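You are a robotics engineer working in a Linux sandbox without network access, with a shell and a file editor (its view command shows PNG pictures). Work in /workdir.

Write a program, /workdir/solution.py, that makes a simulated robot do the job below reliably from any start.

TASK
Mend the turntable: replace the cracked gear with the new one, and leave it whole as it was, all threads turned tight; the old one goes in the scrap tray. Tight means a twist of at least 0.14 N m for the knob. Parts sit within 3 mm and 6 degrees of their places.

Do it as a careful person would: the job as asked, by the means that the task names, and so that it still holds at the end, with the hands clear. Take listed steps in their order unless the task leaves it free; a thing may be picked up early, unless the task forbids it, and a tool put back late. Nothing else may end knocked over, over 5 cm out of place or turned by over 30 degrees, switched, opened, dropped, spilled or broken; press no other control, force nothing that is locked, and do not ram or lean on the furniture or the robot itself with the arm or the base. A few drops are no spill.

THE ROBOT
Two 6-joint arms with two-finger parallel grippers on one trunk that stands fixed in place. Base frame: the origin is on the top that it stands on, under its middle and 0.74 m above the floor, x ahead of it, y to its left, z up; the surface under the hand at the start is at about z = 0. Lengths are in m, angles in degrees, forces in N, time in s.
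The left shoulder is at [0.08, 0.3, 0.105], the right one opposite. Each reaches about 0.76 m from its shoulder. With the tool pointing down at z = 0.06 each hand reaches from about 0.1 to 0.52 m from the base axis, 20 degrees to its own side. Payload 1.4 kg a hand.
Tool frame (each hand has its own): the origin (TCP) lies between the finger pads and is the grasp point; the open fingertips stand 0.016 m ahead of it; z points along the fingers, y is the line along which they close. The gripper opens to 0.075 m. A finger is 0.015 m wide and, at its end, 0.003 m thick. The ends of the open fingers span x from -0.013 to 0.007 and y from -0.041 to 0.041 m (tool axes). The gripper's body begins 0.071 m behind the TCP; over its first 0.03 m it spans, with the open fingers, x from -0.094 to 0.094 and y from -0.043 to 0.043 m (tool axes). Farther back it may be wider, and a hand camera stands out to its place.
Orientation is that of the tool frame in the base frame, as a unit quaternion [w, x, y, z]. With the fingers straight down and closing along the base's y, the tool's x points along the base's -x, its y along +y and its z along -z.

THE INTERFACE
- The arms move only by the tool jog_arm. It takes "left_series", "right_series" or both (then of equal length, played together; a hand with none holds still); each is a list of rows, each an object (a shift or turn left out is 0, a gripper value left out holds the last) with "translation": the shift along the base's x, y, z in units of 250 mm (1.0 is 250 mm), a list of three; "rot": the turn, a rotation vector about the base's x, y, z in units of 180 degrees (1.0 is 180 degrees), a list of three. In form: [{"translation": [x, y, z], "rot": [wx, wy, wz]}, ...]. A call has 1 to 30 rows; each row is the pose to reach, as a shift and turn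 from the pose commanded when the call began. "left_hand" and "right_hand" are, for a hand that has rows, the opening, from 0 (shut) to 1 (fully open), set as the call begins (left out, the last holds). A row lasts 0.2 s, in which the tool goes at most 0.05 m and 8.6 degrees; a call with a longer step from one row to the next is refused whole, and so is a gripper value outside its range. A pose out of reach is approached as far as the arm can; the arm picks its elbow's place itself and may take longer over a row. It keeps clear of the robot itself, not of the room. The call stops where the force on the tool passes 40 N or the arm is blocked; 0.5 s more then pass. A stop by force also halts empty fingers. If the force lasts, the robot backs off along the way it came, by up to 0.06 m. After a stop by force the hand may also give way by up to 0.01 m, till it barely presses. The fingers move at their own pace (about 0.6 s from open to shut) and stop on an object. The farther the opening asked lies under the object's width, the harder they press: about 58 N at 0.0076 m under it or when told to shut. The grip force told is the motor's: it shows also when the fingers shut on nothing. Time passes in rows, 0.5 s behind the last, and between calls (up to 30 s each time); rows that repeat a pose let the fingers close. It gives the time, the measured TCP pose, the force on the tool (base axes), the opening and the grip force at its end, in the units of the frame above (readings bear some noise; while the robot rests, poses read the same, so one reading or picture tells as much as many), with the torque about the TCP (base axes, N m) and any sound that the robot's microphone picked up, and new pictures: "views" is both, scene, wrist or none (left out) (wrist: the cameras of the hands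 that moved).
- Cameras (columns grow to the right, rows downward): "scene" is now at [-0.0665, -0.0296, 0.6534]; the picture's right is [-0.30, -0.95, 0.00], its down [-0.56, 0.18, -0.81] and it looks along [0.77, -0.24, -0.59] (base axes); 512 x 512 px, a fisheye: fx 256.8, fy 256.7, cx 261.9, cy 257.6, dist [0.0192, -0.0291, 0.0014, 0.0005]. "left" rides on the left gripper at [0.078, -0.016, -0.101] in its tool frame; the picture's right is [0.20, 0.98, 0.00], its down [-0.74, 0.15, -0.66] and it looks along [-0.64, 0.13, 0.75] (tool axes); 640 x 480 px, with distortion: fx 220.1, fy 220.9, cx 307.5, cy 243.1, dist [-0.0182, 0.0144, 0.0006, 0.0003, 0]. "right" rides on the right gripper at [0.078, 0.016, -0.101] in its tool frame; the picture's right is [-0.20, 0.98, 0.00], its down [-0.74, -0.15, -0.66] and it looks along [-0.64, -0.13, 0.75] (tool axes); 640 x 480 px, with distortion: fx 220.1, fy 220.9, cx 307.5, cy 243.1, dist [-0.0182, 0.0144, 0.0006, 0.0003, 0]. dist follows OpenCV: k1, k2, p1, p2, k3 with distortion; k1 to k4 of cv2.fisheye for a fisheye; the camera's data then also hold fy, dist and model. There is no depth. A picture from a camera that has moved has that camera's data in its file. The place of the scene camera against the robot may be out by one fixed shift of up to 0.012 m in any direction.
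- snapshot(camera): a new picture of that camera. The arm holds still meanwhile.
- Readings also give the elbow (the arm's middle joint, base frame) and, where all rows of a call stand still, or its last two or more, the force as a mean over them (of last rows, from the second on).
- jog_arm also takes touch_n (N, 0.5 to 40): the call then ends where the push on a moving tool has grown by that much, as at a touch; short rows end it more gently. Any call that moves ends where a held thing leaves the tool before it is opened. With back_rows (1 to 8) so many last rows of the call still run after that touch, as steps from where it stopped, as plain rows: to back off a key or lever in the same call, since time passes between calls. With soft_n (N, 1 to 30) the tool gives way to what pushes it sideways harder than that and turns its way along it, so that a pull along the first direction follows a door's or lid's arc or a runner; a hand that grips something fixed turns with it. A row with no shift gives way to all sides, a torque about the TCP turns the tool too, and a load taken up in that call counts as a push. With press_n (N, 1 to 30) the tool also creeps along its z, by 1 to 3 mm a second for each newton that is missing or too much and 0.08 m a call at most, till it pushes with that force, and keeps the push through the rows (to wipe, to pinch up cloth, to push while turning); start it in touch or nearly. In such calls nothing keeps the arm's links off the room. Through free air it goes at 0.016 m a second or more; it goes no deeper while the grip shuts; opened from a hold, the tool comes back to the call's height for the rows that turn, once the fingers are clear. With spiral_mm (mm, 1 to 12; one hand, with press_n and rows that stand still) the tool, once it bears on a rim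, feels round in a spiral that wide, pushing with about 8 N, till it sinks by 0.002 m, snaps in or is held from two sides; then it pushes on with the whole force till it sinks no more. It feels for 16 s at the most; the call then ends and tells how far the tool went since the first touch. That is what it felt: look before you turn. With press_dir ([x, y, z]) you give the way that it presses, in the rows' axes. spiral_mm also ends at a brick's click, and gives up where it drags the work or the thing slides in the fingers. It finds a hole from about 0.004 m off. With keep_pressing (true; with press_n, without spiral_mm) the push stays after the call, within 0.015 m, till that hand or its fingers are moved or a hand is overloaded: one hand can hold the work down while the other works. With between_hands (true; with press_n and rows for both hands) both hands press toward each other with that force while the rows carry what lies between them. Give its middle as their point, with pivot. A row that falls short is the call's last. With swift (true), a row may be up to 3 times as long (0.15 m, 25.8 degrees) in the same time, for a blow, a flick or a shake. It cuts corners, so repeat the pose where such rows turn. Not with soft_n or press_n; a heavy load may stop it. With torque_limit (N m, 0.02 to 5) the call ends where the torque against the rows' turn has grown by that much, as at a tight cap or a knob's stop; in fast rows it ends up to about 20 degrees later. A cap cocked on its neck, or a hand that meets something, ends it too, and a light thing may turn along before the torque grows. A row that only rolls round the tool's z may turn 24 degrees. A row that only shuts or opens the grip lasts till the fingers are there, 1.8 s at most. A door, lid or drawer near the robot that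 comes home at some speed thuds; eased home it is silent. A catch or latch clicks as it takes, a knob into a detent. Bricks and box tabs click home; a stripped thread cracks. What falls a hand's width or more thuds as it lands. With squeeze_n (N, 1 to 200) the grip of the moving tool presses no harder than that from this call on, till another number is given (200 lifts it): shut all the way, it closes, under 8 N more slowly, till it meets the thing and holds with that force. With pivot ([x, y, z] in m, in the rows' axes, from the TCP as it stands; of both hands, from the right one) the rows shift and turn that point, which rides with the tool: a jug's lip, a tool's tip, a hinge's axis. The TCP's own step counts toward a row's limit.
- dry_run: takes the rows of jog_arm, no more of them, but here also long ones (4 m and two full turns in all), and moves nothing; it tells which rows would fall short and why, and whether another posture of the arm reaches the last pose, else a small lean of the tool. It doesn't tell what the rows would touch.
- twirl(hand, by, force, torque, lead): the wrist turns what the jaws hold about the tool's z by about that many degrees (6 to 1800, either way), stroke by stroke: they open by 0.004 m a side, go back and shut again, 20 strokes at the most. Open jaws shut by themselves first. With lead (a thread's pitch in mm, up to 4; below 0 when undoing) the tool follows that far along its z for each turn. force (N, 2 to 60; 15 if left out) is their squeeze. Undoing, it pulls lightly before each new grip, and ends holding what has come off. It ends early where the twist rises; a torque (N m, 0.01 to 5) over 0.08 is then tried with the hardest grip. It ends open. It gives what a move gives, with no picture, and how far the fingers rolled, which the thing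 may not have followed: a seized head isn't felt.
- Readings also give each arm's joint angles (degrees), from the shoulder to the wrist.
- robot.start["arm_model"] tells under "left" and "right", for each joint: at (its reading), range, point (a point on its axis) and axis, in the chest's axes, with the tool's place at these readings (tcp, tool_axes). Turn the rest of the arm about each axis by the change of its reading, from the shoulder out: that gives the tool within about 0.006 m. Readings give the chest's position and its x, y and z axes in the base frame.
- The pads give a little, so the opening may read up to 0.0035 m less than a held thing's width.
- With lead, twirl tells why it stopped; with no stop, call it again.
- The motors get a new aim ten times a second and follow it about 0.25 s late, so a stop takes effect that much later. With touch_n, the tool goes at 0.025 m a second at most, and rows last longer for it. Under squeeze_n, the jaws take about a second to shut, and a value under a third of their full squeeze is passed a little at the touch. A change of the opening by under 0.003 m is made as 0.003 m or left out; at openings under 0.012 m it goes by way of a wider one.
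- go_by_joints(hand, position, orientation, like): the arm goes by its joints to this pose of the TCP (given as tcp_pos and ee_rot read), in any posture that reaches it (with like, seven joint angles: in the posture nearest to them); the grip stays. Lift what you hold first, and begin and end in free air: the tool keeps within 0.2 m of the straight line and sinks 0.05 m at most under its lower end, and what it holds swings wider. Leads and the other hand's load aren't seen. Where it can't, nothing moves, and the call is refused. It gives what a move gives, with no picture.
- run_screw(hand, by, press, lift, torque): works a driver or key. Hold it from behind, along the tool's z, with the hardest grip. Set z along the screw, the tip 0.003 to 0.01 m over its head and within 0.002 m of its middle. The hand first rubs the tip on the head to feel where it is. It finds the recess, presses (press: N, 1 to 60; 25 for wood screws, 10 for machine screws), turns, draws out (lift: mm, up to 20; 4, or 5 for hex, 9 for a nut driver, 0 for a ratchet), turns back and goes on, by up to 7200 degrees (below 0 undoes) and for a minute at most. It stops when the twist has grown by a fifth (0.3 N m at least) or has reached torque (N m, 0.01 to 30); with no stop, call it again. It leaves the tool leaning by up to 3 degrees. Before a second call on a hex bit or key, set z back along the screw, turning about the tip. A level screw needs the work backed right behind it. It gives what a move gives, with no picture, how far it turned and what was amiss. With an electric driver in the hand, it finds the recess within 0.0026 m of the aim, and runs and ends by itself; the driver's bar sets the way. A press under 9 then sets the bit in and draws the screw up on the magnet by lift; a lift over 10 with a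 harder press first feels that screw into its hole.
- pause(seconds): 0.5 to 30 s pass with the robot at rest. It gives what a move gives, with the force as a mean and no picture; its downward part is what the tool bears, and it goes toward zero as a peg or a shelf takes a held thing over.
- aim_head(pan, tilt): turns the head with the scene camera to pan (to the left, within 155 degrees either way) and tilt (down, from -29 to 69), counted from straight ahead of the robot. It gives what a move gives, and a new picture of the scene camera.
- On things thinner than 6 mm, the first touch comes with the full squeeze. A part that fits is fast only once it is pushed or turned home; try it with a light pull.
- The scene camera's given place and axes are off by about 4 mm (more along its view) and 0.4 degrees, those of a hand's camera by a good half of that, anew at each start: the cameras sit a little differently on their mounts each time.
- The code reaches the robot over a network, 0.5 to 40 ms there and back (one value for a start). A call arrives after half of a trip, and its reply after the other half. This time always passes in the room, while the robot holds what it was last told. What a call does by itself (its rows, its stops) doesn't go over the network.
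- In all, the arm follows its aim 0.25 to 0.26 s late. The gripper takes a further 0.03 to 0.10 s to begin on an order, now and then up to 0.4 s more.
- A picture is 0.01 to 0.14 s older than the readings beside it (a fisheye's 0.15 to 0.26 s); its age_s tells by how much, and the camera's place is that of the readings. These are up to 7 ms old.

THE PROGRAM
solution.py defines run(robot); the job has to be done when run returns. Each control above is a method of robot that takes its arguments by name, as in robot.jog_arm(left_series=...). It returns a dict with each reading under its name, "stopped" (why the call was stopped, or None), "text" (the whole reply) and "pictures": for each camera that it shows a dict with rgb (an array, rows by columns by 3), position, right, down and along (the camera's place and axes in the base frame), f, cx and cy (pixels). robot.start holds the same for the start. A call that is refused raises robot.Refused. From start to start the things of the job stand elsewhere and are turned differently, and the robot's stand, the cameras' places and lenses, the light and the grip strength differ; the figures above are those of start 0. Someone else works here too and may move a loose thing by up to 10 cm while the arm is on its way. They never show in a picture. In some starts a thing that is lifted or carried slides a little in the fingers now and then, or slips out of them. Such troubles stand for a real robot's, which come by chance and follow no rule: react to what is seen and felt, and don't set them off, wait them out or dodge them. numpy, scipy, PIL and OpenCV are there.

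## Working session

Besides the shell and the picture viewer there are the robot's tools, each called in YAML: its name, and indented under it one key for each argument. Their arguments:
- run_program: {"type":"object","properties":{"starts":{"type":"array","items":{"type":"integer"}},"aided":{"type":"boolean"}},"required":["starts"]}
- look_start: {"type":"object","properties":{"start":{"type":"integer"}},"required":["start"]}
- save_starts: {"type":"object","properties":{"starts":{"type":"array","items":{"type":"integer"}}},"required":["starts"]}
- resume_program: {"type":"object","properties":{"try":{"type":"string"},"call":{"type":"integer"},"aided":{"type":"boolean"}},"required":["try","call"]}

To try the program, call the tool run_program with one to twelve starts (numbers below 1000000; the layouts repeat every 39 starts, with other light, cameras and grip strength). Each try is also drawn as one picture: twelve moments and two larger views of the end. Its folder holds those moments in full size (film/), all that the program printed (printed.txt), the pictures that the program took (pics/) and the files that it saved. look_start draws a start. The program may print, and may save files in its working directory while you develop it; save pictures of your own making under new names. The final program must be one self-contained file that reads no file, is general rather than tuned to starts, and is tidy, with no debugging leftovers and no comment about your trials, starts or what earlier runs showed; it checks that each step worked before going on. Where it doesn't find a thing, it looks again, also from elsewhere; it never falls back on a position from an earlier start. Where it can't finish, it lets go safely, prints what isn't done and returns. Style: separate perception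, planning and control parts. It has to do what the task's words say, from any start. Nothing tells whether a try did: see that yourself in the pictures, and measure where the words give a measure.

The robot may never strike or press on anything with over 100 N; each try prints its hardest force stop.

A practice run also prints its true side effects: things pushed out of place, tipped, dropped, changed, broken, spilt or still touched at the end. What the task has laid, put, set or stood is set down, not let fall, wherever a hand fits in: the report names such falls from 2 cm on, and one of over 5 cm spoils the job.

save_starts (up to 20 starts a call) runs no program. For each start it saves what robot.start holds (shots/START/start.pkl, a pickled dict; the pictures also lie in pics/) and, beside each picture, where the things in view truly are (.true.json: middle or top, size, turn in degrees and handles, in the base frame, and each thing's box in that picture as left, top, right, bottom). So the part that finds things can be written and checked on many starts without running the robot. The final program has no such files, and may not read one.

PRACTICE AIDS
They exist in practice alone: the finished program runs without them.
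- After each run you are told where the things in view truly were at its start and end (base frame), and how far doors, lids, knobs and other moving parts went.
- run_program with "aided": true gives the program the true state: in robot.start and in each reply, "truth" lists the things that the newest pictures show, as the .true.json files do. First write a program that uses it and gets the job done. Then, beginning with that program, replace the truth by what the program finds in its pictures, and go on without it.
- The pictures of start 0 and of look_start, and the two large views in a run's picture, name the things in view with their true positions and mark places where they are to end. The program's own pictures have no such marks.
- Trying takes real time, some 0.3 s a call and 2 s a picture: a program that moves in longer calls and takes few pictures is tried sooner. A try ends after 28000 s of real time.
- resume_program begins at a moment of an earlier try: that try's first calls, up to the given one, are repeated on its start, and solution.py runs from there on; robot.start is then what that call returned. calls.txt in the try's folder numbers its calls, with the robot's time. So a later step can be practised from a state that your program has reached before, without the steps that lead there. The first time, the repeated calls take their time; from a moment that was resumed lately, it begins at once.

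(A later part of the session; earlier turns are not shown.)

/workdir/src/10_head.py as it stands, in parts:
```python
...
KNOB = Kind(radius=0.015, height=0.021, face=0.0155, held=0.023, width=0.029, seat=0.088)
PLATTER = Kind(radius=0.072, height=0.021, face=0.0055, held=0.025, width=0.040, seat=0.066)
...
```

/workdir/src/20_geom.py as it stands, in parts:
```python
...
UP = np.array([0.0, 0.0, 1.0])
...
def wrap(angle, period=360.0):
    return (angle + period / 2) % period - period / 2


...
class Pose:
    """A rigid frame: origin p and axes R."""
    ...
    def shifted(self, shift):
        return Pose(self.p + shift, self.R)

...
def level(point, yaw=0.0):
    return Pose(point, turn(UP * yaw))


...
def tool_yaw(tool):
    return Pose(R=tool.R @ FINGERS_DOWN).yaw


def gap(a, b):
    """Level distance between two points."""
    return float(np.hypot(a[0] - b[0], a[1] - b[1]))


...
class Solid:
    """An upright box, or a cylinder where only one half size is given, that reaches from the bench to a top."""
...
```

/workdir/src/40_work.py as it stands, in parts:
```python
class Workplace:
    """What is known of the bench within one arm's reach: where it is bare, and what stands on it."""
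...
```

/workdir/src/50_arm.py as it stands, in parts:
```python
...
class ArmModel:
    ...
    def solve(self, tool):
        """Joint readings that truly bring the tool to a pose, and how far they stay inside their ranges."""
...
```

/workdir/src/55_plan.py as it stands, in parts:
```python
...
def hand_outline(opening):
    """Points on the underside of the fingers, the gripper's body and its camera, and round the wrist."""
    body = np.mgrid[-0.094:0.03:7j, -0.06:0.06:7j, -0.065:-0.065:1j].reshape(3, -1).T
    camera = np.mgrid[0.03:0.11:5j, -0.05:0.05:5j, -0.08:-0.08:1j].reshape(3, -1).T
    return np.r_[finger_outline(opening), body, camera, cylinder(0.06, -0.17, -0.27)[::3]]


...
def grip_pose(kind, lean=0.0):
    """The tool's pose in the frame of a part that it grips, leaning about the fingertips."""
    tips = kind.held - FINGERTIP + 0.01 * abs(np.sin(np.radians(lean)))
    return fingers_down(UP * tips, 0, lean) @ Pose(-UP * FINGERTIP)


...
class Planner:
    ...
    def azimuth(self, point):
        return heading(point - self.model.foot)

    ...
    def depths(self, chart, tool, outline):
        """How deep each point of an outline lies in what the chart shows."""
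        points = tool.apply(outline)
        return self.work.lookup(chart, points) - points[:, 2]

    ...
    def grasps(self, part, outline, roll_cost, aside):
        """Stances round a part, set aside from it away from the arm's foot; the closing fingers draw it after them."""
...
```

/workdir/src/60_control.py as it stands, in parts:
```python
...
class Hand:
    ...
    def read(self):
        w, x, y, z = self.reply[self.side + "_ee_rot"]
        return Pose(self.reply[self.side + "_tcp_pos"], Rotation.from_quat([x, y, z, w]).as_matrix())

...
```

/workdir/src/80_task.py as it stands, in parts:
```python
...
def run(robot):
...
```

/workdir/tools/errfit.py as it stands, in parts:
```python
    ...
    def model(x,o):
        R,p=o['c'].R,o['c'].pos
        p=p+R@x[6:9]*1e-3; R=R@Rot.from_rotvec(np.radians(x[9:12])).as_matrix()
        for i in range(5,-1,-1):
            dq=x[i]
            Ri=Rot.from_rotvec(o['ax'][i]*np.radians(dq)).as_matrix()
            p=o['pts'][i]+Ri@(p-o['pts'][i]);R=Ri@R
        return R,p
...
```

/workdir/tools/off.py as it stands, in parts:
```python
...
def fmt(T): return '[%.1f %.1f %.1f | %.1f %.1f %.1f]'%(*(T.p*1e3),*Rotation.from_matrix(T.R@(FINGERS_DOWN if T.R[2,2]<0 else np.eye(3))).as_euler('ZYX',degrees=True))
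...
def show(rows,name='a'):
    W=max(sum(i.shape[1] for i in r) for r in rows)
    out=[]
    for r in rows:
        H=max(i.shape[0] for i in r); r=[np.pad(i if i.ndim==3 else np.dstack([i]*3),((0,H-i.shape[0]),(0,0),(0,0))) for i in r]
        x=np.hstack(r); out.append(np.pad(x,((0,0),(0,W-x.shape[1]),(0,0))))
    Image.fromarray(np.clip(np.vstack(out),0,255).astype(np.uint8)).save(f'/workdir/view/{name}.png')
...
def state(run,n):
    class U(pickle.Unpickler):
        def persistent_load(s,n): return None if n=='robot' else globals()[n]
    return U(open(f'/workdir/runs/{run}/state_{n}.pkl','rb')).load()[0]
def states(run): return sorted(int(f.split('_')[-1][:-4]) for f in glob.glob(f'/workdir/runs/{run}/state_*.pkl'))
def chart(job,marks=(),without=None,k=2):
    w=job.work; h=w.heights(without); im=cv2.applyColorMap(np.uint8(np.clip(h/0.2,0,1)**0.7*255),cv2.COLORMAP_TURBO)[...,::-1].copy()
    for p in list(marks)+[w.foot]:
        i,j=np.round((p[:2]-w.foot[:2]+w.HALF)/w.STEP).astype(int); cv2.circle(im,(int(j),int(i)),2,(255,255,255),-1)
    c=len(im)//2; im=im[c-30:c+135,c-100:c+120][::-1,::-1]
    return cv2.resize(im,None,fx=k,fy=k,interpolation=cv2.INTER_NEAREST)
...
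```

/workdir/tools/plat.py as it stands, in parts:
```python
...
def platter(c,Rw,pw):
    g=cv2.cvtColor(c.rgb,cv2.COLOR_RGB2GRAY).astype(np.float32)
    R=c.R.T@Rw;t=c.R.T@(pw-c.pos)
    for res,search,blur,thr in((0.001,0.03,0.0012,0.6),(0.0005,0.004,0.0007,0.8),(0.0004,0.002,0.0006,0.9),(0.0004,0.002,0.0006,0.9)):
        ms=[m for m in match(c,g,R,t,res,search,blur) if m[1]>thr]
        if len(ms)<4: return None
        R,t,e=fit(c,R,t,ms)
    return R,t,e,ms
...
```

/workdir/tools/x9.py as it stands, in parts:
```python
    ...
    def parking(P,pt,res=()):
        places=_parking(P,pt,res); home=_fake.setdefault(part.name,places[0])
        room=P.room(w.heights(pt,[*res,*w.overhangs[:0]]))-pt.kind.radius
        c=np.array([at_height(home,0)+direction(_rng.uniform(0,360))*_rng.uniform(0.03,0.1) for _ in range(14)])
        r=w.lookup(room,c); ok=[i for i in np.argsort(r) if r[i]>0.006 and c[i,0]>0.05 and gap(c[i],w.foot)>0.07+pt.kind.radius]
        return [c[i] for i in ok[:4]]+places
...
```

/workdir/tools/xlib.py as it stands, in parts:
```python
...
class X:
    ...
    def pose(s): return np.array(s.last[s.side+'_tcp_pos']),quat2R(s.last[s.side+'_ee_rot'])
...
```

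```bash
cd /workdir && cat > /tmp/a.py <<'EOF'
exec(open('/workdir/tools/off.py').read())
job=state('060_start183',243)
w,p=job.work,job.planner
print('knob',fmt(w.knob.pose),'platter',fmt(w.platter.pose),'housing',fmt(w.housing),'foot',w.foot, 'gap', gap(w.knob.pose.p,w.housing.p))
outline=hand_outline(KNOB.width+0.016)
near,wide=p.chart(w.knob,0.004),p.chart(w.knob,0.02)
for roll,lean in p.POSTURES:
    yaw=p.azimuth(w.knob.pose.p)+roll
    tool=level(w.knob.pose.p,yaw)@grip_pose(KNOB,lean)
    m=min(p.model.solve(tool.shifted(UP*r))[1] for r in (0,p.CRUISE))
    dn=p.depths(near,tool,outline); dw=p.depths(wide,tool,outline)
    print(roll,lean,'margin %.0f'%m,'near %.1f (max %.1f mm) wide %.1f'%(np.clip(dn,0,None).sum()/0.003,dn.max()*1e3,np.clip(dw,0,None).sum()/0.1),'base %.1f'%(abs(roll)/45+abs(lean)/5))
j2=state('060_start183',109)
pl=j2.planner.parking(j2.work.platter)
print('platter',pl)
kp=j2.planner.parking(j2.work.knob,[Solid(Pose(pl[0]), (PLATTER.radius,), PLATTER.height)])
print('knob',kp)
show([[chart(j2,kp,k=3),chart(job,[w.knob.pose.p],k=3)]])
EOF
python3 /tmp/a.py; sed -n 107,160p runs/060_start183/dev.txt | cut -c1-220; sed -n 257,300p runs/060_start183/dev.txt | cut -c1-200
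```

```text
knob [174.1 -145.4 2.2 | 112.9 0.4 0.4] platter [273.7 -100.7 66.5 | -1.0 0.1 -0.1] housing [274.7 -100.0 0.0 | 0.0 0.0 0.0] foot [ 0.0598 -0.3     0.    ] gap 0.11037381756442469
-105 0 margin 23 near 73.6 (max 45.1 mm) wide 13.7 base 2.3
-90 0 margin 24 near 175.2 (max 57.1 mm) wide 9.1 base 2.0
-75 0 margin 24 near 183.3 (max 57.1 mm) wide 8.5 base 1.7
-60 0 margin 25 near 183.4 (max 51.1 mm) wide 13.4 base 1.3
-45 0 margin 25 near 247.0 (max 51.1 mm) wide 15.6 base 1.0
-30 0 margin 25 near 233.5 (max 45.1 mm) wide 14.7 base 0.7
-15 0 margin 25 near 227.1 (max 45.1 mm) wide 13.7 base 0.3
0 0 margin 25 near 202.6 (max 51.1 mm) wide 12.2 base 0.0
15 0 margin 25 near 197.3 (max 57.1 mm) wide 9.7 base 0.3
30 0 margin 25 near 182.3 (max 57.1 mm) wide 13.5 base 0.7
45 0 margin 25 near 41.9 (max 39.1 mm) wide 14.5 base 1.0
60 0 margin 25 near 24.8 (max 20.8 mm) wide 11.9 base 1.3
75 0 margin 24 near 57.0 (max 39.1 mm) wide 9.1 base 1.7
90 0 margin 24 near 50.2 (max 39.1 mm) wide 7.3 base 2.0
105 0 margin 22 near 40.2 (max 33.1 mm) wide 7.3 base 2.3
0 -15 margin 14 near 409.3 (max 56.0 mm) wide 22.3 base 3.0
-90 15 margin 21 near 99.4 (max 41.8 mm) wide 6.7 base 5.0
-90 30 margin 14 near 155.9 (max 368.1 mm) wide 13.2 base 8.0
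-60 15 margin 28 near 76.6 (max 41.8 mm) wide 5.9 base 4.3
-60 30 margin 28 near 18.9 (max 25.2 mm) wide 4.0 base 7.3
-30 15 margin 33 near 50.9 (max 26.5 mm) wide 7.2 base 3.7
-30 30 margin 24 near 0.0 (max -10.0 mm) wide 3.8 base 6.7
0 15 margin 33 near 106.3 (max 41.8 mm) wide 6.4 base 3.0
0 30 margin 21 near 26.5 (max 25.2 mm) wide 5.4 base 6.0
30 15 margin 33 near 94.7 (max 49.4 mm) wide 9.6 base 3.7
30 30 margin 24 near 45.7 (max 42.8 mm) wide 7.7 base 6.7
60 15 margin 28 near 18.3 (max 20.7 mm) wide 12.1 base 4.3
60 30 margin 28 near 28.2 (max 20.9 mm) wide 12.2 base 7.3
90 15 margin 21 near 92.7 (max 46.2 mm) wide 7.9 base 5.0
90 30 margin 7 near 196.2 (max 52.8 mm) wide 10.1 base 8.0
-60 -15 margin 18 near 409.1 (max 59.9 mm) wide 23.3 base 4.3
-60 -25 margin 13 near 559.2 (max 60.4 mm) wide 31.4 base 6.3
-45 -15 margin 17 near 594.7 (max 56.0 mm) wide 26.8 base 4.0
-45 -25 margin 11 near 910.5 (max 64.1 mm) wide 36.8 base 6.0
45 -15 margin 17 near 4.5 (max 9.9 mm) wide 15.4 base 4.0
45 -25 margin 11 near 18.4 (max 19.0 mm) wide 16.6 base 6.0
60 -15 margin 18 near 20.5 (max 21.3 mm) wide 10.7 base 4.3
60 -25 margin 13 near 21.8 (max 25.1 mm) wide 10.6 base 6.3
platter [array([ 0.1918, -0.436 ,  0.    ]), array([ 0.3038, -0.448 ,  0.    ]), array([ 0.1198, -0.492 ,  0.    ]), array([ 0.0638, -0.516 ,  0.    ]), array([ 0.0878, -0.572 ,  0.    ]), array([0.2078, 0.096 , 0.    ]), array([ 0.0918, -0.632 ,  0.    ]), array([0.1558, 0.064 , 0.    ])]
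knob [array([ 0.1758, -0.144 ,  0.    ]), array([ 0.3838, -0.12  ,  0.    ]), array([0.2238, 0.04  , 0.    ]), array([ 0.2398, -0.236 ,  0.    ]), array([ 0.3358, -0.216 ,  0.    ]), array([ 0.3878, -0.18  ,  0.    ]), array([ 0.3238, -0.476 ,  0.    ]), array([ 0.2958, -0.4   ,  0.    ])]
>> CHECKPOINT 109 2
  #110 152.5s series=5 touch_n=25 [281.0 -89.0 156.0 | 134.1 -1.7 -0.2] F [-2.8, -4.7, -4.8] Mz 0.02 w 28.1 56.3
> grip knob True [0.4 0.2 23.0 | 0.0 0.0 0.0] at [279.6 -98.2 133.3 | 130.3 0.1 0.6] ([0.28, -0.096, 0.142], 56.0, 1)
  #113 dry_run every row is in reach
  #114 155.6s series=10 [177.6 -136.3 70.8 | 116.5 -1.7 1.0] F [2.4, 0.8, 2.7] Mz 0.03 w 28.1 56.0
> grip knob True [-0.0 0.6 23.0 | -0.0 0.0 0.0] at [176.1 -144.6 47.9 | 112.7 0.3 0.8] ([0.179, -0.145, 0.056], 38.0, 1)
  #116 156.8s series=3 [176.0 -135.4 46.5 | 116.8 -1.9 0.5] F [0.7, -0.3, 1.0] Mz 0.05 w 28.1 55.7
  #117 157.9s series=3 [176.6 -135.1 40.1 | 116.6 -2.0 0.4] F [0.6, 0.9, 2.0] Mz 0.01 w 28.1 55.4
  #118 159.7s series=10 touch_n=9 [175.3 -137.2 25.0 | 116.6 -1.5 0.6] F [-1.4, -2.7, 0.7] Mz 0.04 w 28.1 55.9 stopped in row 7: TOUCH; aim on line
  #119 160.7s series=1 hand=0.6 [171.7 -141.4 25.4 | 116.2 -1.2 2.0] F [-1.0, 0.1, -1.1] Mz -0.02 w 44.8 0.0
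  #120 162.1s series=4 [174.5 -140.6 63.8 | 115.7 -1.8 1.5] F [-0.6, 0.9, -3.0] Mz -0.04 w 45.1 0.1
> measure knob True [174.1 -145.4 2.2 | 112.9 0.4 0.4] ([0.177, -0.147, 0.011], 38.0, 0)
> knob [174.1 -145.4 2.2 | 112.9 0.4 0.4] platt [274.7 -100.0 66.0 | -0.5 0.0 0.0] crack None new g [143.7 -194.2 -1.6 | -1.7 0.8 0.2] tray [302.8 -306.0 0.0 | 10.0 0.0 0.0] housing [274.7 -100.0 0.0 | 0.0 0.0 0.0]
>> STEP put the platter aside 121 162s
>> CHECKPOINT 121 3
  #122 163.0s series=1 hand=0.747 [174.2 -140.8 64.6 | 115.8 -1.8 1.4] F [1.0, 2.0, -1.1] Mz -0.02 w 55.9 0.1
  #123 dry_run every row is in reach
  #124 166.2s series=11 [279.1 -93.4 131.2 | 47.5 -1.9 1.7] F [-4.6, -4.2, -2.5] Mz 0.01 w 55.9 0.1
> measure platter True [274.5 -100.7 65.9 | -0.2 0.2 -0.1] ([0.277, -0.1, 0.077], -89.0, 0)
  #126 167.4s series=3 [276.7 -95.3 108.6 | 47.3 -1.1 1.8] F [0.0, -0.7, 2.7] Mz 0.04 w 55.9 0.1
> measure platter True [274.9 -100.5 65.8 | -0.2 0.0 -0.1] ([0.277, -0.1, 0.077], -89.0, 0)
  #128 169.2s series=6 [276.8 -95.4 91.6 | 46.8 -1.2 1.7] F [-0.5, -0.2, 1.9] Mz 0.04 w 55.9 0.2
  #129 170.6s series=1 hand=0.0 [276.5 -95.7 91.2 | 46.8 -1.1 1.5] F [-1.5, -2.4, 1.1] Mz 0.06 w 38.9 55.8
  #130 173.1s series=7 touch_n=25 [278.9 -94.3 130.3 | 46.6 -1.6 1.4] F [-4.5, -4.0, -4.6] Mz 0.02 w 38.9 55.6
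> grip platter True [-0.9 1.3 24.8 | 43.1 0.0 0.1] at [276.6 -97.3 105.2 | -0.2 -0.5 0.2] ([0.28, -0.097, 0.115], -90.0, 1)
  #133 dry_run every row is in reach
  #134 178.8s series=23 [195.4 -440.6 68.3 | -42.3 -1.1 0.4] F [3.1, -2.3, -0.4] Mz 0.06 w 37.7 51.1
> grip platter True [-0.3 0.4 24.9 | 51.2 0.1 -0.3] at [190.7 -438.6 42.8 | -97.3 -0.9 -0.4] ([0.199, -0.438, 0.052], 173.0, 1)
  #136 180.1s series=3 [195.4 -439.1 46.7 | -35.2 -0.5 0.8] F [2.1, -1.9, 0.6] Mz -0.05 w 37.7 50.6
  #137 181.0s series=2 [196.2 -437.8 43.6 | -34.1 -0.9 1.2] F [3.5, -3.7, -1.0] Mz -0.06 w 37.7 49.9
  #138 182.9s series=10 touch_n=9 [194.6 -438.6 27.1 | -33.8 -0.9 0.9] F [0.8, -0.2, -3.4] Mz -0.07 w 37.7 49.3 stopped in row 7: TOUCH; aim on line
  #139 183.8s series=1 hand=0.747 [195.7 -437.9 27.3 | -33.6 -1.0 1.0] F [-0.9, -0.4, -4.0] Mz -0.01 w 55.9 0.0
  #140 185.2s series=4 [200.1 -437.3 64.6 | -33.3 -1.4 1.5] F [-0.3, -0.5, -2.9] Mz -0.01 w 55.9 0.0
> measure platter True [189.1 -435.7 0.9 | -90.9 -1.2 -1.2] ([0.198, -0.434, 0.011], 179.0, 0)
> knob [174.1 -145.4 2.2 | 112.9 0.4 0.4] platt [189.1 -435.7 0.9 | -90.9 -1.2 -1.2] crack None new g [143.7 -194.2 -1.6 | -1.7 0.8 0.2] tray [302.8 -306.0 0.0 | 10.0 0.0 0.0] housing [274.7 -100.0 0.0 | 0.0 0.0 0.0]
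>> STEP grip the cracked gear 141 185s
>> CHECKPOINT 141 4
  #142 186.3s series=1 hand=0.507 [200.5 -437.0 65.4 | -33.0 -1.4 1.4] F [0.4, -1.5, -1.0] Mz -0.01 w 37.7 0.0
  #143 dry_run every row is in reach
  #144 190.6s series=16 [279.4 -93.9 125.4 | 47.5 -1.6 2.5] F [-1.8, -2.6, -1.6] Mz 0.06 w 37.7 0.1
> measure cracked gear True [274.3 -100.2 46.4 | 6.1 -0.7 -0.4] ([0.277, -0.1, 0.056], -90.0, 0)
  #146 192.3s series=4 [275.3 -96.9 89.8 | 47.4 -0.9 2.4] F [3.2, 3.4, 1.7] Mz 0.04 w 37.7 0.0
> measure cracked gear True [274.0 -99.1 46.7 | 6.4 -0.3 0.1] ([0.277, -0.1, 0.056], -90.0, 0)
  #148 194.1s series=6 [277.8 -92.0 77.6 | 46.6 -1.4 1.6] F [0.1, -0.2, 2.2] Mz 0.02 w 37.7 0.0
  #149 195.8s series=6 [275.7 -95.4 74.4 | 46.6 -0.7 1.6] F [1.8, 2.0, 2.4] Mz 0.06 w 37.7 0.1
  #150 196.8s series=1 hand=0.0 [275.9 -95.3 74.1 | 46.7 -0.7 1.3] F [-1.4, -2.6, 0.3] Mz 0.0 w 20.7 56.3
> knob [174.1 -145.4 2.2 | 112.9 0.4 0.4] platt [189.1 -435.7 0.9 | -90.9 -1.2 -1.2] crack [274.0 -99.1 46.7 | 6.4 -0.3 0.1] new g [143.7 -194.2 -1.6 | -1.7 0.8 0.2] tray [302.8 -306.0 0.0 | 10.0 0.0 0.0] housing [274.7 
>> STEP put the cracked gear in the scrap tray 150 197s
>> CHECKPOINT 150 5
  #151 199.5s series=9 touch_n=25 [279.7 -92.6 105.4 | 46.7 -0.8 1.0] F [6.5, 6.1, 3.4] Mz 0.06 w 5.2 56.0 stopped in row 7: TOUCH; aim on line
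>> SETBACK 151 the cracked gear slipped out of the fingers
  #152 200.4s series=1 hand=0.6 [278.7 -93.4 105.7 | 46.8 -0.8 1.0] F [4.6, 5.7, 1.5] Mz 0.04 w 45.1 0.1
  #153 201.6s series=3 [277.0 -95.4 142.5 | 46.9 -0.9 0.9] F [0.8, 0.3, -2.6] Mz 0.05 w 45.1 0.0
>> STEP put the cracked gear in the scrap tray 153 202s
>> CHECKPOINT 243 8
  #244 291.6s series=1 hand=0.6 [276.4 -97.7 127.6 | 48.0 -1.4 3.4] F [0.3, 0.1, -2.8] Mz -0.05 w 45.1 0.1
  #245 dry_run every row is in reach
  #246 293.8s series=7 [162.3 -147.2 69.4 | 28.8 -29.1 -0.7] F [2.5, 0.7, 2.8] Mz 0.06 w 45.1 0.0
> measure knob True [174.1 -143.1 2.3 | 112.9 0.4 0.4] ([0.177, -0.147, 0.011], 38.0, 0)
  #248 295.0s series=3 [164.9 -144.6 45.7 | 27.9 -29.5 -0.5] F [-0.4, 0.3, 2.5] Mz 0.01 w 45.1 0.1
> measure knob True [174.2 -143.7 2.3 | 112.9 0.4 0.4] ([0.177, -0.147, 0.011], 38.0, 0)
  #250 296.7s series=6 [166.7 -141.4 31.0 | 27.6 -30.1 -0.1] F [0.5, 1.6, 2.0] Mz 0.07 w 45.1 0.1
  #251 298.5s series=6 [169.0 -143.1 30.3 | 26.8 -29.9 -0.1] F [-1.0, 0.0, 2.5] Mz -0.02 w 45.1 0.0
  #252 300.2s series=6 [166.4 -144.1 29.7 | 27.4 -29.6 -0.3] F [-0.4, -0.8, 2.1] Mz 0.01 w 45.1 0.1
  #253 301.9s series=6 [166.0 -142.6 30.7 | 27.6 -29.9 -0.1] F [0.8, -1.1, 2.7] Mz -0.04 w 45.1 0.0
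  #254 302.8s series=1 hand=0.0 [166.1 -143.0 30.4 | 27.5 -30.1 -0.1] F [-0.2, -0.2, 3.1] Mz 0.01 w 27.8 56.1
  #255 305.3s series=7 touch_n=25 [167.9 -139.9 71.9 | 27.5 -30.5 0.3] F [1.5, -0.3, -3.8] Mz 0.03 w 27.8 56.3
> grip knob True [9.0 -0.0 26.2 | -89.7 0.7 -30.7] at [173.9 -141.4 42.7 | 113.1 0.1 -0.0] ([0.177, -0.142, 0.052], 39.0, 1)
> grip knob True [9.2 -0.2 26.2 | -89.7 0.7 -30.7] at [173.8 -141.6 42.7 | 113.1 0.1 -0.0] ([0.177, -0.142, 0.052], 39.0, 1)
  #259 dry_run right hand would fall short: row 3, 4, 5, 6, 7, 8, 9, 10, 11 (row 3: the arm would meet the robot's body; short by 0.001 m and 8.0 degrees; another posture of the arm reaches the last p
  #260 dry_run every row is in reach
  #261 310.6s series=20 [168.9 -146.4 73.3 | 104.5 -31.7 -1.7] F [1.8, 2.6, 1.9] Mz -0.06 w 27.8 55.7
> grip knob True [7.6 0.4 26.5 | -89.7 0.7 -30.7] at [164.2 -147.1 43.0 | -170.7 -0.0 0.8] ([0.166, -0.147, 0.053], 115.0, 1)
  #263 311.7s series=3 [170.8 -143.7 53.8 | 104.8 -32.1 -2.0] F [-0.5, -0.3, 2.6] Mz -0.04 w 27.8 56.0
  #264 312.9s series=3 [172.1 -142.1 49.5 | 105.3 -32.4 -2.5] F [0.5, 0.0, 2.1] Mz -0.04 w 27.8 55.7
  #265 314.8s series=10 touch_n=9 [171.0 -142.1 30.3 | 105.3 -32.3 -2.1] F [-3.4, -1.5, 1.4] Mz -0.02 w 27.8 55.5 stopped in row 7: TOUCH; aim on line
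  #266 315.8s series=1 hand=0.6 [171.1 -142.1 30.4 | 105.3 -32.4 -2.2] F [1.1, -0.1, -0.5] Mz 0.02 w 44.8 0.1
  #267 317.1s series=4 [171.6 -139.8 69.8 | 105.9 -32.7 -2.7] F [-0.6, -0.1, -2.7] Mz 0.03 w 44.8 0.0
> measure knob True [165.3 -141.1 0.2 | 0.0 0.0 0.0] ([0.169, -0.143, 0.011], 115.0, 0)
  #269 318.0s series=1 hand=0.6 [171.3 -140.1 69.7 | 105.9 -32.6 -2.5] F [0.5, -0.3, -3.0] Mz 0.02 w 44.8 0.1
  #270 dry_run every row is in reach
  #271 320.5s series=9 [166.5 -133.8 87.4 | 60.8 -1.4 2.4] F [-3.8, -2.6, -2.1] Mz 0.04 w 44.8 0.0
  #273 dry_run every row is in reach
  #274 323.9s series=12 [165.6 -139.5 95.4 | -14.8 1.5 1.8] F [0.7, 1.8, -1.1] Mz 0.04 w 44.8 0.0
  #276 dry_run every row is in reach
  #277 329.3s series=22 [165.1 -133.4 77.3 | 133.4 -2.1 -0.2] F [2.5, 3.1, 0.6] Mz -0.03 w 44.8 0.0
  #279 dry_run every row is in reach
  #280 333.9s series=16 [155.7 -142.3 68.4 | 30.9 -29.3 -0.1] F [1.5, -1.2, 0.0] Mz 0.02 w 44.8 0.1
> measure knob True [168.7 -138.9 0.5 | 0.0 0.0 0.0] ([0.169, -0.143, 0.011], 115.0, 0)
  #282 335.0s series=3 [160.2 -141.1 44.1 | 29.6 -29.3 -0.2] F [-0.3, 0.4, 2.0] Mz -0.05 w 44.8 0.0
> measure knob True [169.1 -139.2 0.6 | 0.0 0.0 0.0] ([0.169, -0.143, 0.011], 115.0, 0)
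  #284 336.8s series=6 [160.4 -138.3 28.3 | 30.1 -29.8 0.0] F [0.4, -0.2, 3.2] Mz -0.03 w 44.8 0.0
  #285 337.7s series=1 hand=0.0 [160.2 -137.7 27.7 | 30.2 -29.9 -0.0] F [1.0, -1.4, 1.9] Mz 0.04 w 28.1 55.8
  #286 340.3s series=7 touch_n=25 [160.0 -135.9 72.8 | 30.7 -30.3 0.1] F [1.2, -0.8, -3.4] Mz 0.1 w 28.1 56.0
> grip knob True [8.0 -0.0 25.6 | 29.7 26.7 14.5] at [166.4 -137.0 44.6 | 0.5 -0.3 0.3] ([0.168, -0.14, 0.055], 116.0, 1)
> grip knob True [8.1 -0.2 25.5 | 29.7 26.7 14.5] at [166.4 -137.2 44.6 | 0.5 -0.3 0.3] ([0.168, -0.14, 0.055], 116.0, 1)
  #290 dry_run right hand would fall short: row 3, 4, 5, 6, 7, 8, 9, 10, 11 (row 3: the arm would meet the robot's body; short by 0.001 m and 9.0 degrees; another posture of the arm reaches the last p
  #291 dry_run every row is in reach
```

```bash
cd /workdir && cat src/20_geom.py src/50_arm.py src/60_control.py; cat tools/mc.py
```

```text
# ---------------------------------------------------------------- geometry

UP = np.array([0.0, 0.0, 1.0])
FINGERS_DOWN = np.diag([-1.0, 1.0, -1.0])


def turn(vector):
    """Rotation matrix of a rotation vector given in degrees."""
    return cv2.Rodrigues(np.radians(np.asarray(vector, float)))[0]


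def turn_vector(matrix):
    return np.degrees(Rotation.from_matrix(matrix).as_rotvec())


def wrap(angle, period=360.0):
    return (angle + period / 2) % period - period / 2


def direction(angle):
    """Level unit vectors at these headings."""
    a = np.radians(angle)
    return np.stack([np.cos(a), np.sin(a), 0 * a], -1)


def heading(vector):
    return float(np.degrees(np.arctan2(vector[1], vector[0])))


def at_height(point, z):
    return np.array([point[0], point[1], z], float)


class Pose:
    """A rigid frame: origin p and axes R."""

    def __init__(self, p=(0, 0, 0), R=None):
        self.p = np.array(p, float)
        self.R = np.eye(3) if R is None else np.array(R, float)

    def __matmul__(self, other):
        return Pose(self.p + self.R @ other.p, self.R @ other.R)

    def inverse(self):
        return Pose(-self.R.T @ self.p, self.R.T)

    def apply(self, points):
        return np.asarray(points, float) @ self.R.T + self.p

    def shifted(self, shift):
        return Pose(self.p + shift, self.R)

    def turned(self, vector):
        return Pose(self.p, turn(vector) @ self.R)

    def towards(self, other, share):
        return Pose(self.p + share * (other.p - self.p),
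                    turn(share * turn_vector(other.R @ self.R.T)) @ self.R)

    def angle(self, other):
        return float(np.linalg.norm(turn_vector(other.R @ self.R.T)))

    @property
    def yaw(self):
        return heading([self.R[0, 0] + self.R[1, 1], self.R[1, 0] - self.R[0, 1]])

    @property
    def tilt(self):
        return float(np.degrees(np.arccos(np.clip(self.R[2, 2], -1, 1))))


def level(point, yaw=0.0):
    return Pose(point, turn(UP * yaw))


def fingers_down(point, yaw, lean=0.0):
    """Tool pose with the camera looking along the heading yaw; lean tips the fingers that way."""
    return Pose(point, turn(UP * yaw) @ turn([0, -lean, 0]) @ FINGERS_DOWN)


def tool_yaw(tool):
    return Pose(R=tool.R @ FINGERS_DOWN).yaw


def gap(a, b):
    """Level distance between two points."""
    return float(np.hypot(a[0] - b[0], a[1] - b[1]))


def plane_grid(frame, half, step):
    """Points of a square grid in the x-y plane of a frame; rows follow x, columns y."""
    n = int(round(half / step))
    x, y = np.mgrid[-n:n + 1, -n:n + 1] * step
    return frame.apply(np.stack([x, y, 0 * x], -1))


def cylinder(radius, *heights):
    """Points round the z axis at these heights."""
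    return np.concatenate([direction(np.arange(0, 360, 10)) * radius + UP * z for z in heights])


@dataclass
class Solid:
    """An upright box, or a cylinder where only one half size is given, that reaches from the bench to a top."""
    pose: Pose
    half: tuple
    top: float
    wall: float = np.inf    # its thickness, if it is hollow

    def outside(self, points):
        """How far points lie outside its outline; negative within it."""
        x, y, _ = np.moveaxis((points - self.pose.p) @ turn(UP * self.pose.yaw), -1, 0)
        if len(self.half) == 1:
            return np.hypot(x, y) - self.half[0]
        x, y = np.abs(x) - self.half[0], np.abs(y) - self.half[1]
        return np.hypot(np.maximum(x, 0), np.maximum(y, 0)) + np.minimum(np.maximum(x, y), 0)

    def heights(self, points):
        outside = self.outside(points)
        return self.top * ((outside < 0) & (outside > -self.wall))


# ---------------------------------------------------------------- planning

JOINTS = [0, 1, 3, 4, 5, 6]


class ArmModel:
    """Kinematics of one arm, with the errors of its joint readings and of its camera mount."""

    def __init__(self, start, side):
        model = start["arm_model"][side]
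        chest = Pose(start["chest position"], np.array(start["chest axes"]).T)
        self.home = np.array(model["at"])[JOINTS]
        self.limits = np.array(model["range"])[JOINTS]
        self.points = chest.apply(np.array(model["point"])[JOINTS])
        axes = np.array(model["axis"])[JOINTS] @ chest.R.T
        self.axes = axes / np.linalg.norm(axes, axis=1, keepdims=True)
        self.home_tool = chest @ Pose(model["tcp"], Rotation.from_matrix(np.array(model["tool_axes"]).T).as_matrix())
        self.foot = at_height(self.points[0], 0)
        self.offsets = np.zeros(6)
        self.mount_error = Pose()

    def links(self, joints):
        frames = [Pose()]
        for point, axis, angle in zip(self.points, self.axes, joints - self.home):
            R = turn(axis * angle)
            frames.append(frames[-1] @ Pose(point - R @ point, R))
        return frames

    def limbs(self, joints):
        """Points round each of the arm's straight parts."""
        spine = [self.foot] + [frame.apply(point) for frame, point in zip(self.links(joints), self.points)]
        box = 0.03 * np.mgrid[-1:2:2, -1:2:2, -1:2:2].reshape(3, -1).T
        return [np.r_[a + box, b + box] for a, b in zip(spine, spine[1:])]

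    def forward(self, joints):
        return self.links(joints)[-1] @ self.home_tool

    def error(self, joints):
        """The motion that takes a pose of the hand as it is read to where it truly is."""
        return self.links(joints + self.offsets)[-1] @ self.links(joints)[-1].inverse()

    def camera(self, joints, told):
        """Where the hand's camera truly is."""
        return self.error(joints) @ told @ self.mount_error

    def solve(self, tool):
        """Joint readings that truly bring the tool to a pose, and how far they stay inside their ranges."""
        azimuth = heading(tool.p - self.foot)
        joints = self.home.copy()
        joints[0] += (azimuth - heading(self.home_tool.p - self.foot)) * self.axes[0, 2]
        joints[1:4] = 10, 105, 65
        joints[5] += wrap(tool_yaw(tool) - azimuth) * self.axes[5, 2]
        for _ in range(25):
            frames = self.links(joints + self.offsets)
            now = frames[-1] @ self.home_tool
            miss = np.r_[tool.p - now.p, np.radians(turn_vector(tool.R @ now.R.T))]
            if np.abs(miss).max() < 1e-5:
                return joints, np.minimum(joints - self.limits[:, 0], self.limits[:, 1] - joints).min()
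            axes = np.array([frame.R @ axis for frame, axis in zip(frames, self.axes)])
            arms = now.p - np.array([frame.apply(point) for frame, point in zip(frames, self.points)])
            step = np.degrees(np.linalg.lstsq(np.c_[np.cross(axes, arms), axes].T, miss, rcond=1e-4)[0])
            joints += step * min(1.0, 25 / np.abs(step).max())
        return joints, -90.0

    def as_read(self, tool):
        """The pose that is read when the tool truly stands at this one."""
        joints, slack = self.solve(tool)
        return self.forward(joints) if slack > -90 else tool

    def calibrate(self, sightings, platter):
        """Fit the errors, and the place of the level platter, to its poses as the camera saw them."""
        def apply(x):
            self.offsets = x[:6]
            self.mount_error = Pose(x[6:9] * 1e-3, turn(x[9:12]))
            return level(platter.p + np.r_[x[12:14], 0] * 1e-3, platter.yaw + x[14])

        def misfit(x):
            frame = apply(x)
            rows = [x[:12] / [0.7, 1, 1, 1.5, 3, 3, 3, 3, 3, 0.25, 0.25, 0.25]]
            for joints, told, seen in sightings:
                modelled, measured = self.camera(joints, told), frame @ seen.inverse()
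                rows += [(modelled.p - measured.p) / 0.0004, turn_vector(modelled.R @ measured.R.T) / 0.12]
            return np.concatenate(rows)

        return apply(least_squares(misfit, np.zeros(15), loss="soft_l1", f_scale=2.5).x)


# ----------------------------------------------------------------- control

class Setback(Exception):
    """A step went wrong and is worth another try."""


class Hand:
    """Moves one hand by true poses and takes its pictures."""
    FULL_OPENING = 0.075
    BEARING = 6    # N: more than friction alone shows in a slow descent

    def __init__(self, robot, side):
        self.robot, self.side = robot, side
        self.model = ArmModel(robot.start, side)
        self.reply = robot.start
        self.aim = self.read
        self.opening = self.width

    @property
    def joints(self):
        return np.array(self.reply[self.side + "_joint angles"])[JOINTS]

    @property
    def read(self):
        w, x, y, z = self.reply[self.side + "_ee_rot"]
        return Pose(self.reply[self.side + "_tcp_pos"], Rotation.from_quat([x, y, z, w]).as_matrix())

    @property
    def tool(self):
        return self.model.error(self.joints) @ self.read

    @property
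    def width(self):
        return self.reply[self.side + "_width"]

    @property
    def squeeze(self):
        return self.reply[self.side + "_gripper_force"]

    @property
    def lift(self):
        """The upward force on the tool."""
        return self.reply[self.side + "_contact_force"][2]

    @property
    def twist(self):
        """The torque on the tool about the vertical."""
        return self.reply[self.side + "_moment"][2]

    def look(self):
        view = View(self.robot.snapshot(camera=self.side)["pictures"][self.side])
        view.pose = self.model.camera(self.joints, view.told)
        view.hide(self.tool.apply(finger_outline(self.width + 0.012)))
        return view

    def series(self, poses):
        return {self.side + "_series": [{"translation": ((pose.p - self.aim.p) / 0.25).tolist(),
                                         "rot": (turn_vector(pose.R @ self.aim.R.T) / 180).tolist()} for pose in poses]}

    def jog(self, poses, opening=None, **options):
        """Play rows through these poses, given as the arm reads them. Tells whether they ran to their end."""
        if opening is not None:
            self.opening = opening
            options[self.side + "_hand"] = opening / self.FULL_OPENING
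        self.reply = self.robot.jog_arm(**self.series(poses), **options)
        done = not self.reply["stopped"] and not any("out of reach" in key for key in self.reply)
        self.aim = poses[-1] if done else self.read
        return done

    def can_follow(self, path):
        """Whether the arm can take these poses without meeting its limits or the robot itself."""
        poses = [self.model.as_read(pose) for pose in path]
        return not any("fall short" in key for key in self.robot.dry_run(**self.series(poses)))

    def follow(self, path, pace=0.025, turning=7.5, **options):
        """Go through true poses at so many metres and degrees a row, and come to rest."""
        poses = [self.aim] + [self.model.as_read(pose) for pose in path]
        rows = np.r_[0, np.cumsum([max(np.linalg.norm(b.p - a.p) / pace, a.angle(b) / turning, 1e-6)
                                   for a, b in zip(poses, poses[1:])])]
        marks = np.interp(np.linspace(0, rows[-1], int(rows[-1]) + 2)[1:], rows, np.arange(len(poses)))
        poses += poses[-1:]
        poses = [poses[int(mark)].towards(poses[int(mark) + 1], mark % 1) for mark in marks] + poses[-1:]
        return all(self.jog(poses[i:i + 30], **options) for i in range(0, len(poses), 30))

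    def glide(self, path, **options):
        """Follow a path through free air, and learn by how much the arm trails its aim."""
        if not self.follow(path, **options):
            raise Setback("the arm was stopped on its way")
        self.aim = self.aim.towards(self.read, 0.3)

    def nudge(self, shift, rotation=(0, 0, 0), pace=0.004, **options):
        """Go on from the present aim, whatever the arm trails it by."""
        goal = self.aim.shifted(shift).turned(rotation)
        count = int(max(np.linalg.norm(shift) / pace, np.linalg.norm(rotation) / 3)) + 1
        return self.jog([self.aim.towards(goal, (i + 1) / count) for i in range(count)] + [goal], **options)

    def correct(self, goal, **options):
        """Take up what the tool's reading still lacks of a true pose."""
        return self.nudge(goal.p - self.tool.p, turn_vector(goal.R @ self.tool.R.T), **options)

    def ease_off(self):
        """Rise by small steps till the tool bears on nothing; tells whether it did bear on something."""
        bore = self.lift > self.BEARING
        for _ in range(8):
            if self.lift > self.BEARING:
                self.nudge(UP * 0.001)
        return bore

    def settle(self, goal, tolerance=0.001):
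        """Come down on a pose till it is met, each time from above, so that the joints' friction stays on one side."""
        if self.tool.angle(goal) > 5 or gap(self.tool.p, goal.p) > 0.02:
            self.glide([goal.shifted(UP * max(self.tool.p[2] - goal.p[2], 0.009))])
        for gain in (1.0, 0.8, 0.6, 0.6):
            end = self.aim.shifted(gain * (goal.p - self.tool.p)).turned(gain * turn_vector(goal.R @ self.tool.R.T))
            if not self.jog([end.shifted(UP * rise) for rise in (0.009, 0.009, 0.006, 0.003, 0, 0)]):
                raise Setback("the hand was stopped as it came down")
            if self.ease_off():
                goal = Pose(at_height(goal.p, self.tool.p[2] + 0.001), goal.R)
            if gap(self.tool.p, goal.p) < tolerance and abs(self.tool.p[2] - goal.p[2]) < 0.0015:
                break
        self.aim = self.read

    def lower(self, z, force=9):
        """Go straight down to a height or a touch; tells whether it was a touch."""
        return not self.nudge(UP * (z - self.tool.p[2]), touch_n=force)

    def tap(self, rest, depth, twist):
        """Lift a little above an aim at which the load just bears, then press below it, twisting to and fro."""
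        pressing = [rest.shifted(-UP * depth).turned(UP * twist * sense) for sense in (0, 1, 0, -1, 0, 0)]
        self.jog([rest.shifted(UP * rise) for rise in (0.004, 0.004, 0.001, -0.002)] + pressing)

    def set_fingers(self, opening, **options):
        self.jog([self.aim], opening, **options)
# Monte Carlo of moved parts: is there a stance, a way to it, and how deep does the hand lie in the chart?
exec(open('/workdir/tools/off.py').read())
from multiprocessing import Pool
import copy
def one(run):
    rng=np.random.default_rng(int(run.split('start')[1])); out=[]
    job=state(run,states(run)[1]); w=job.work; w.overhangs=Workplace(w.foot).overhangs; P=job.planner
    t=[t for t in load(run)[0][2]['truth'] if 'centre' in t]; t0=[x for x in t if x['name']=='marker platter'][0]
    off=at_height(w.housing.p-t0['centre'],0)
    true=[Solid(level(np.array(x['centre'])+off,x['yaw']),tuple(np.array(x['size'][:2])/2),0) for x in t if x['name'] not in('marker platter','knob','new gear','idler wheel','cracked gear') and 'size' in x]
    true+=[Solid(w.housing,HOUSING[:2],0),Solid(w.housing,FLANGES[:2],0),Solid(Pose(w.foot),(0.036,0.1),0),Solid(Pose(),(0.025,),0)]
    seat=w.platter.pose; w.knob.pose=None
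    pl=P.parking(w.platter)[:1]; kn=P.parking(w.knob,[Solid(Pose(p),(PLATTER.radius,),PLATTER.height) for p in pl])[0]
    w.knob.pose=level(kn); w.platter.pose=level(P.parking(w.platter)[0])
    start=fingers_down(at_height(w.housing.p,0.13),job.facing)
    for part in (w.new_gear,w.platter,w.knob):
        home=part.pose
        for k in range(int(sys.argv[1])):
            for _ in range(100):
                p=at_height(home.p,0)+direction(rng.uniform(0,360))*rng.uniform(0.03,0.1)
                others=[s for o in (w.new_gear,w.platter,w.knob) if o is not part and o.pose and o.pose.p[2]<0.02 for s in o.solids()]
                if p[0]>0.03 and all(s.outside(p)>part.kind.radius+0.002 for s in true+others): break
            else: continue
            part.pose=level(p); opening=part.kind.width+0.016
            aside=min(np.linalg.norm(P.outward(p)),(0.075-opening)/2); job.hand.opening=opening+2*aside; job.load=None
            env=job.envelope(); res='none'
            for s in P.grasps(part,job.outline(),least_roll,aside):
                ab=P.over(s.shifted(P.outward(s.p)),env,None,0.04)
                if job.hand.model.solve(ab)[1]>0 and next(P.routes(start,ab,env,None),None):
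                    res=P.depths(P.chart(part,0),s,job.outline()).max(); break
            out.append((run[9:],part.name,np.round(p[:2],3).tolist(),res,round(gap(p,w.foot),3),round(gap(p,w.housing.p),3)))
        part.pose=home if part is not w.platter else seat
        if part is w.new_gear: part.pose=None
    return out
runs={}
for d in sorted(glob.glob('/workdir/runs/048_*')+glob.glob('/workdir/runs/05[01]_*')): runs.setdefault(int(d.split('start')[1])%39,d.split('/')[-1])
with Pool(2) as p: R=sum(p.map(one,list(runs.values())),[])
pickle.dump(R,open('/tmp/mc.pkl','wb'))
for n in ('new gear','platter','knob'):
    r=[x for x in R if x[1]==n]; bad=[x for x in r if x[3]=='none' or x[3]>0.004]
    print(n,len(r),'none',sum(x[3]=='none' for x in r),'deep',len(bad)-sum(x[3]=='none' for x in r))
    for x in bad[:10]: print('   ',x[0],x[2],x[3] if x[3]=='none' else round(x[3],3),'reach',x[4],'spindle',x[5])
```

```bash
cd /workdir && cat > /tmp/b.py <<'EOF'
exec(open('/workdir/tools/off.py').read())
from multiprocessing import Pool
def best(job,part):
    P=job.planner; outline=hand_outline(part.kind.width+0.016)
    aside=0
    s=P.grasps(part,outline,least_roll,aside)
    if not s: return 'NONE'
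    s=s[0]
    return '%s way %.0f reach %.0f lean %.0f roll %.0f depth %.0f/%.0f'%(np.round(part.pose.p[:2]*1e3),gap(part.pose.p,job.work.housing.p)*1e3,gap(part.pose.p,job.work.foot)*1e3,180-s.tilt,wrap(tool_yaw(s)-P.azimuth(s.p)),P.depths(P.chart(part,0.004),s,outline).max()*1e3,P.depths(P.chart(part,0.012),s,outline).max()*1e3)
def one(run):
    job=state(run,states(run)[1]); w=job.work; w.overhangs=Workplace(w.foot).overhangs; P=job.planner
    w.knob.pose=None
    pl=P.parking(w.platter)[:1]; kn=P.parking(w.knob,[Solid(Pose(p),(PLATTER.radius,),PLATTER.height) for p in pl])[0]
    w.knob.pose=level(kn); a=best(job,w.knob)
    w.platter.pose=level(P.parking(w.platter)[0]); b=best(job,w.platter)
    return '%2d %s knob %s | platter %s'%(int(run.split('start')[1])%39,run,a,b)
runs={}
for d in sorted(glob.glob('/workdir/runs/060_*')+glob.glob('/workdir/runs/048_*')+glob.glob('/workdir/runs/05[01]_*')):
    if len(glob.glob(d+'/state_*'))>2: runs[int(d.split('start')[1])%39]=d.split('/')[-1]
with Pool(2) as p: print('\n'.join(sorted(p.map(one,list(runs.values())))))
EOF
python3 /tmp/b.py
```

```text
 0 050_start195 knob [ 176. -148.] way 118 reach 191 lean 30 roll -31 depth -8/20 | platter [ 348. -440.] way 345 reach 320 lean 0 roll 0 depth -9/-9
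 1 051_start196 knob [ 176. -148.] way 122 reach 191 lean 0 roll 105 depth -2/23 | platter [ 236. -372.] way 272 reach 190 lean 0 roll 0 depth -9/-9
 2 050_start197 knob [ 308. -312.] way 159 reach 248 lean 0 roll 15 depth -7/4 | platter [ 316. -468.] way 313 reach 306 lean 0 roll 0 depth -9/-9
 3 060_start198 knob [ 284. -248.] way 146 reach 230 lean 0 roll -15 depth -3/3 | platter [ 200. -432.] way 338 reach 192 lean 0 roll 0 depth -9/-9
 4 051_start199 knob [ 288. -224.] way 142 reach 240 lean 0 roll -90 depth -3/9 | platter [ 196. -432.] way 335 reach 190 lean 0 roll 0 depth -9/-9
 5 051_start200 knob [ 172. -148.] way 118 reach 189 lean 30 roll -31 depth -8/20 | platter [ 232. -404.] way 308 reach 201 lean 0 roll 0 depth -9/-9
 6 051_start201 knob [ 252. -304.] way 146 reach 192 lean 0 roll 0 depth -7/23 | platter [ 400. -364.] way 245 reach 346 lean 0 roll 0 depth -9/-9
 9 051_start204 knob [ 388. -136.] way 111 reach 367 lean 0 roll -30 depth -7/5 | platter [ 420. -244.] way 197 reach 364 lean 0 roll 0 depth -9/-9
10 051_start205 knob [ 252. -308.] way 148 reach 192 lean 0 roll -15 depth -7/-7 | platter [228.  32.] way 201 reach 372 lean 0 roll 0 depth -9/-9
11 051_start206 knob [300. -44.] way 123 reach 351 lean 0 roll 15 depth -7/-7 | platter [224.  44.] way 205 reach 381 lean 0 roll 0 depth -9/-9
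12 051_start207 knob [ 240. -244.] way 150 reach 189 lean 0 roll -30 depth -3/3 | platter [ 200. -436.] way 346 reach 195 lean 0 roll 0 depth -9/-9
13 051_start208 knob [304. 564.] way 166 reach 359 lean 0 roll 0 depth -7/-7 | platter [108. 516.] way 214 reach 221 lean 0 roll 0 depth -9/-9
18 048_start174 knob [ 332. -136.] way 119 reach 318 lean 0 roll -30 depth -7/-7 | platter [ 200. -428.] way 324 reach 190 lean 0 roll 0 depth -9/-9
20 048_start176 knob [ 320. -288.] way 148 reach 260 lean 0 roll -60 depth -7/21 | platter [ 236. -372.] way 219 reach 190 lean 0 roll 0 depth -9/-9
21 048_start177 knob [ 372. -160.] way 128 reach 342 lean 0 roll -60 depth -7/-1 | platter [ 316. -428.] way 335 reach 286 lean 0 roll 0 depth -9/-9
22 048_start178 knob [ 252. -300.] way 145 reach 192 lean 0 roll -30 depth -7/-7 | platter [224.  36.] way 201 reach 374 lean 0 roll 0 depth -9/-9
23 048_start179 knob [ 292. -260.] way 157 reach 235 lean 0 roll 0 depth -7/-7 | platter [ 428. -324.] way 260 reach 369 lean 0 roll 0 depth -9/-9
24 048_start180 knob [ 380. -124.] way 111 reach 365 lean 0 roll -30 depth -7/5 | platter [ 416. -236.] way 202 reach 362 lean 0 roll 0 depth -9/-9
25 048_start181 knob [ 368. -300.] way 172 reach 308 lean 0 roll 0 depth -7/-7 | platter [ 240. -356.] way 198 reach 189 lean 0 roll 0 depth -9/-9
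26 048_start182 knob [308. -52.] way 117 reach 351 lean 0 roll 30 depth -7/17 | platter [224.  36.] way 201 reach 374 lean 0 roll 0 depth -9/-9
27 060_start222 knob [ 176. -144.] way 109 reach 194 lean 30 roll -31 depth -0/20 | platter [ 192. -436.] way 346 reach 190 lean 0 roll 0 depth -9/-9
28 060_start223 knob [ 388. -140.] way 112 reach 365 lean 0 roll -30 depth -7/5 | platter [ 412. -260.] way 202 reach 354 lean 0 roll 0 depth -9/-9
29 048_start185 knob [ 344. -288.] way 156 reach 284 lean 0 roll 0 depth -7/-3 | platter [ 200. -432.] way 274 reach 192 lean 0 roll 0 depth -9/-9
30 050_start186 knob [284. 564.] way 165 reach 346 lean 0 roll 0 depth -7/-7 | platter [100. 520.] way 220 reach 224 lean 0 roll 0 depth -9/-9
31 060_start226 knob [ 300. -200.] way 155 reach 260 lean 0 roll 0 depth -7/-7 | platter [ 428. -280.] way 303 reach 369 lean 0 roll 0 depth -9/-9
32 060_start188 knob [276. 560.] way 167 reach 338 lean 0 roll 0 depth -7/-7 | platter [ 96. 520.] way 219 reach 223 lean 0 roll 0 depth -9/-9
33 060_start111 knob [ 236. -248.] way 149 reach 184 lean 0 roll -15 depth -3/3 | platter [ 228. -424.] way 323 reach 209 lean 0 roll 0 depth -9/-9
34 050_start190 knob [232.  20.] way 174 reach 363 lean 0 roll 0 depth -7/-7 | platter [ 232. -380.] way 229 reach 190 lean 0 roll 0 depth -9/-9
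35 050_start191 knob [240.  16.] way 174 reach 364 lean 0 roll 0 depth -7/-7 | platter [ 328. -408.] way 259 reach 289 lean 0 roll 0 depth -9/-9
36 050_start192 knob [ 392. -140.] way 121 reach 369 lean 0 roll -45 depth -7/-7 | platter [ 408. -256.] way 204 reach 351 lean 0 roll 0 depth -9/-9
37 050_start193 knob [ 384. -280.] way 168 reach 325 lean 0 roll 0 depth -7/-7 | platter [224.  40.] way 205 reach 377 lean 0 roll 0 depth -9/-9
38 050_start194 knob [ 380. -140.] way 114 reach 358 lean 0 roll -45 depth -7/7 | platter [ 216. -416.] way 320 reach 194 lean 0 roll 0 depth -9/-9
```

```bash
cd /workdir && cp -r src bak/src9 && grep -n "PLAY" src/*.py && cat tools/ed.py && cat tools/lint.py
```

```text
src/70_handler.py:5:    PLAY = 0.016    # how much wider than a part the fingers open
src/70_handler.py:131:        guesses, opening, inspected = self.guesses(part), part.kind.width + self.PLAY, False
src/70_handler.py:202:        self.hand.set_fingers(part.kind.width + self.PLAY)
src/70_handler.py:237:            self.hand.set_fingers(min(max(self.hand.width + self.PLAY, 0.045), Hand.FULL_OPENING))
src/80_task.py:106:        self.hand.set_fingers(KNOB.width + self.PLAY)
src/80_task.py:315:                self.hand.set_fingers(KNOB.width + self.PLAY)
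def sub(f,a,b):
    f='/workdir/src/'+f+('' if f.endswith('.py') else '.py'); s=open(f).read(); assert s.count(a)==1,(f,a,s.count(a)); open(f,'w').write(s.replace(a,b))
def between(f,a,b,new):
    f='/workdir/src/'+f+('' if f.endswith('.py') else '.py'); s=open(f).read(); assert s.count(a)==1,(f,a,s.count(a)); i=s.index(a); j=s.index(b,i) if b else len(s); open(f,'w').write(s[:i]+new+s[j:])
def add(f,new):
    open('/workdir/src/'+f,'a').write(new)
import ast,builtins,sys,glob
src=''.join(open(f).read() for f in sorted(glob.glob('/workdir/src/*.py'))); t=ast.parse(src)
defs=set(dir(builtins)); attrs=set(); loads=set(); used=set(); top={}
for n in ast.walk(t):
    if isinstance(n,(ast.FunctionDef,ast.ClassDef)): defs.add(n.name); top[n.name]=n.lineno
    elif isinstance(n,ast.arg): defs.add(n.arg)
    elif isinstance(n,ast.Name): (loads if isinstance(n.ctx,ast.Load) else defs).add(n.id)
    elif isinstance(n,ast.alias): defs.add((n.asname or n.name).split('.')[0]); top[n.asname or n.name]=0
    elif isinstance(n,ast.ExceptHandler) and n.name: defs.add(n.name)
    elif isinstance(n,ast.Attribute):
        if isinstance(n.ctx,ast.Store): defs.add(n.attr)
        else:
            used.add(n.attr)
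            if isinstance(n.value,ast.Name) and n.value.id in('self','hand','work','part','view') or isinstance(n.value,ast.Attribute) and n.value.attr in('hand','work','planner','model'): attrs.add(n.attr)
print('undefined',loads-defs,attrs-defs)
print('unused',[n for n in top if n not in loads|used and not n.startswith('__') and n!='run'],[n for n in defs-set(dir(builtins)) if n.isupper() and n not in loads|used])
print('long',[i+1 for i,l in enumerate(src.split('\n')) if len(l)>120],'lines',src.count('\n'))
```

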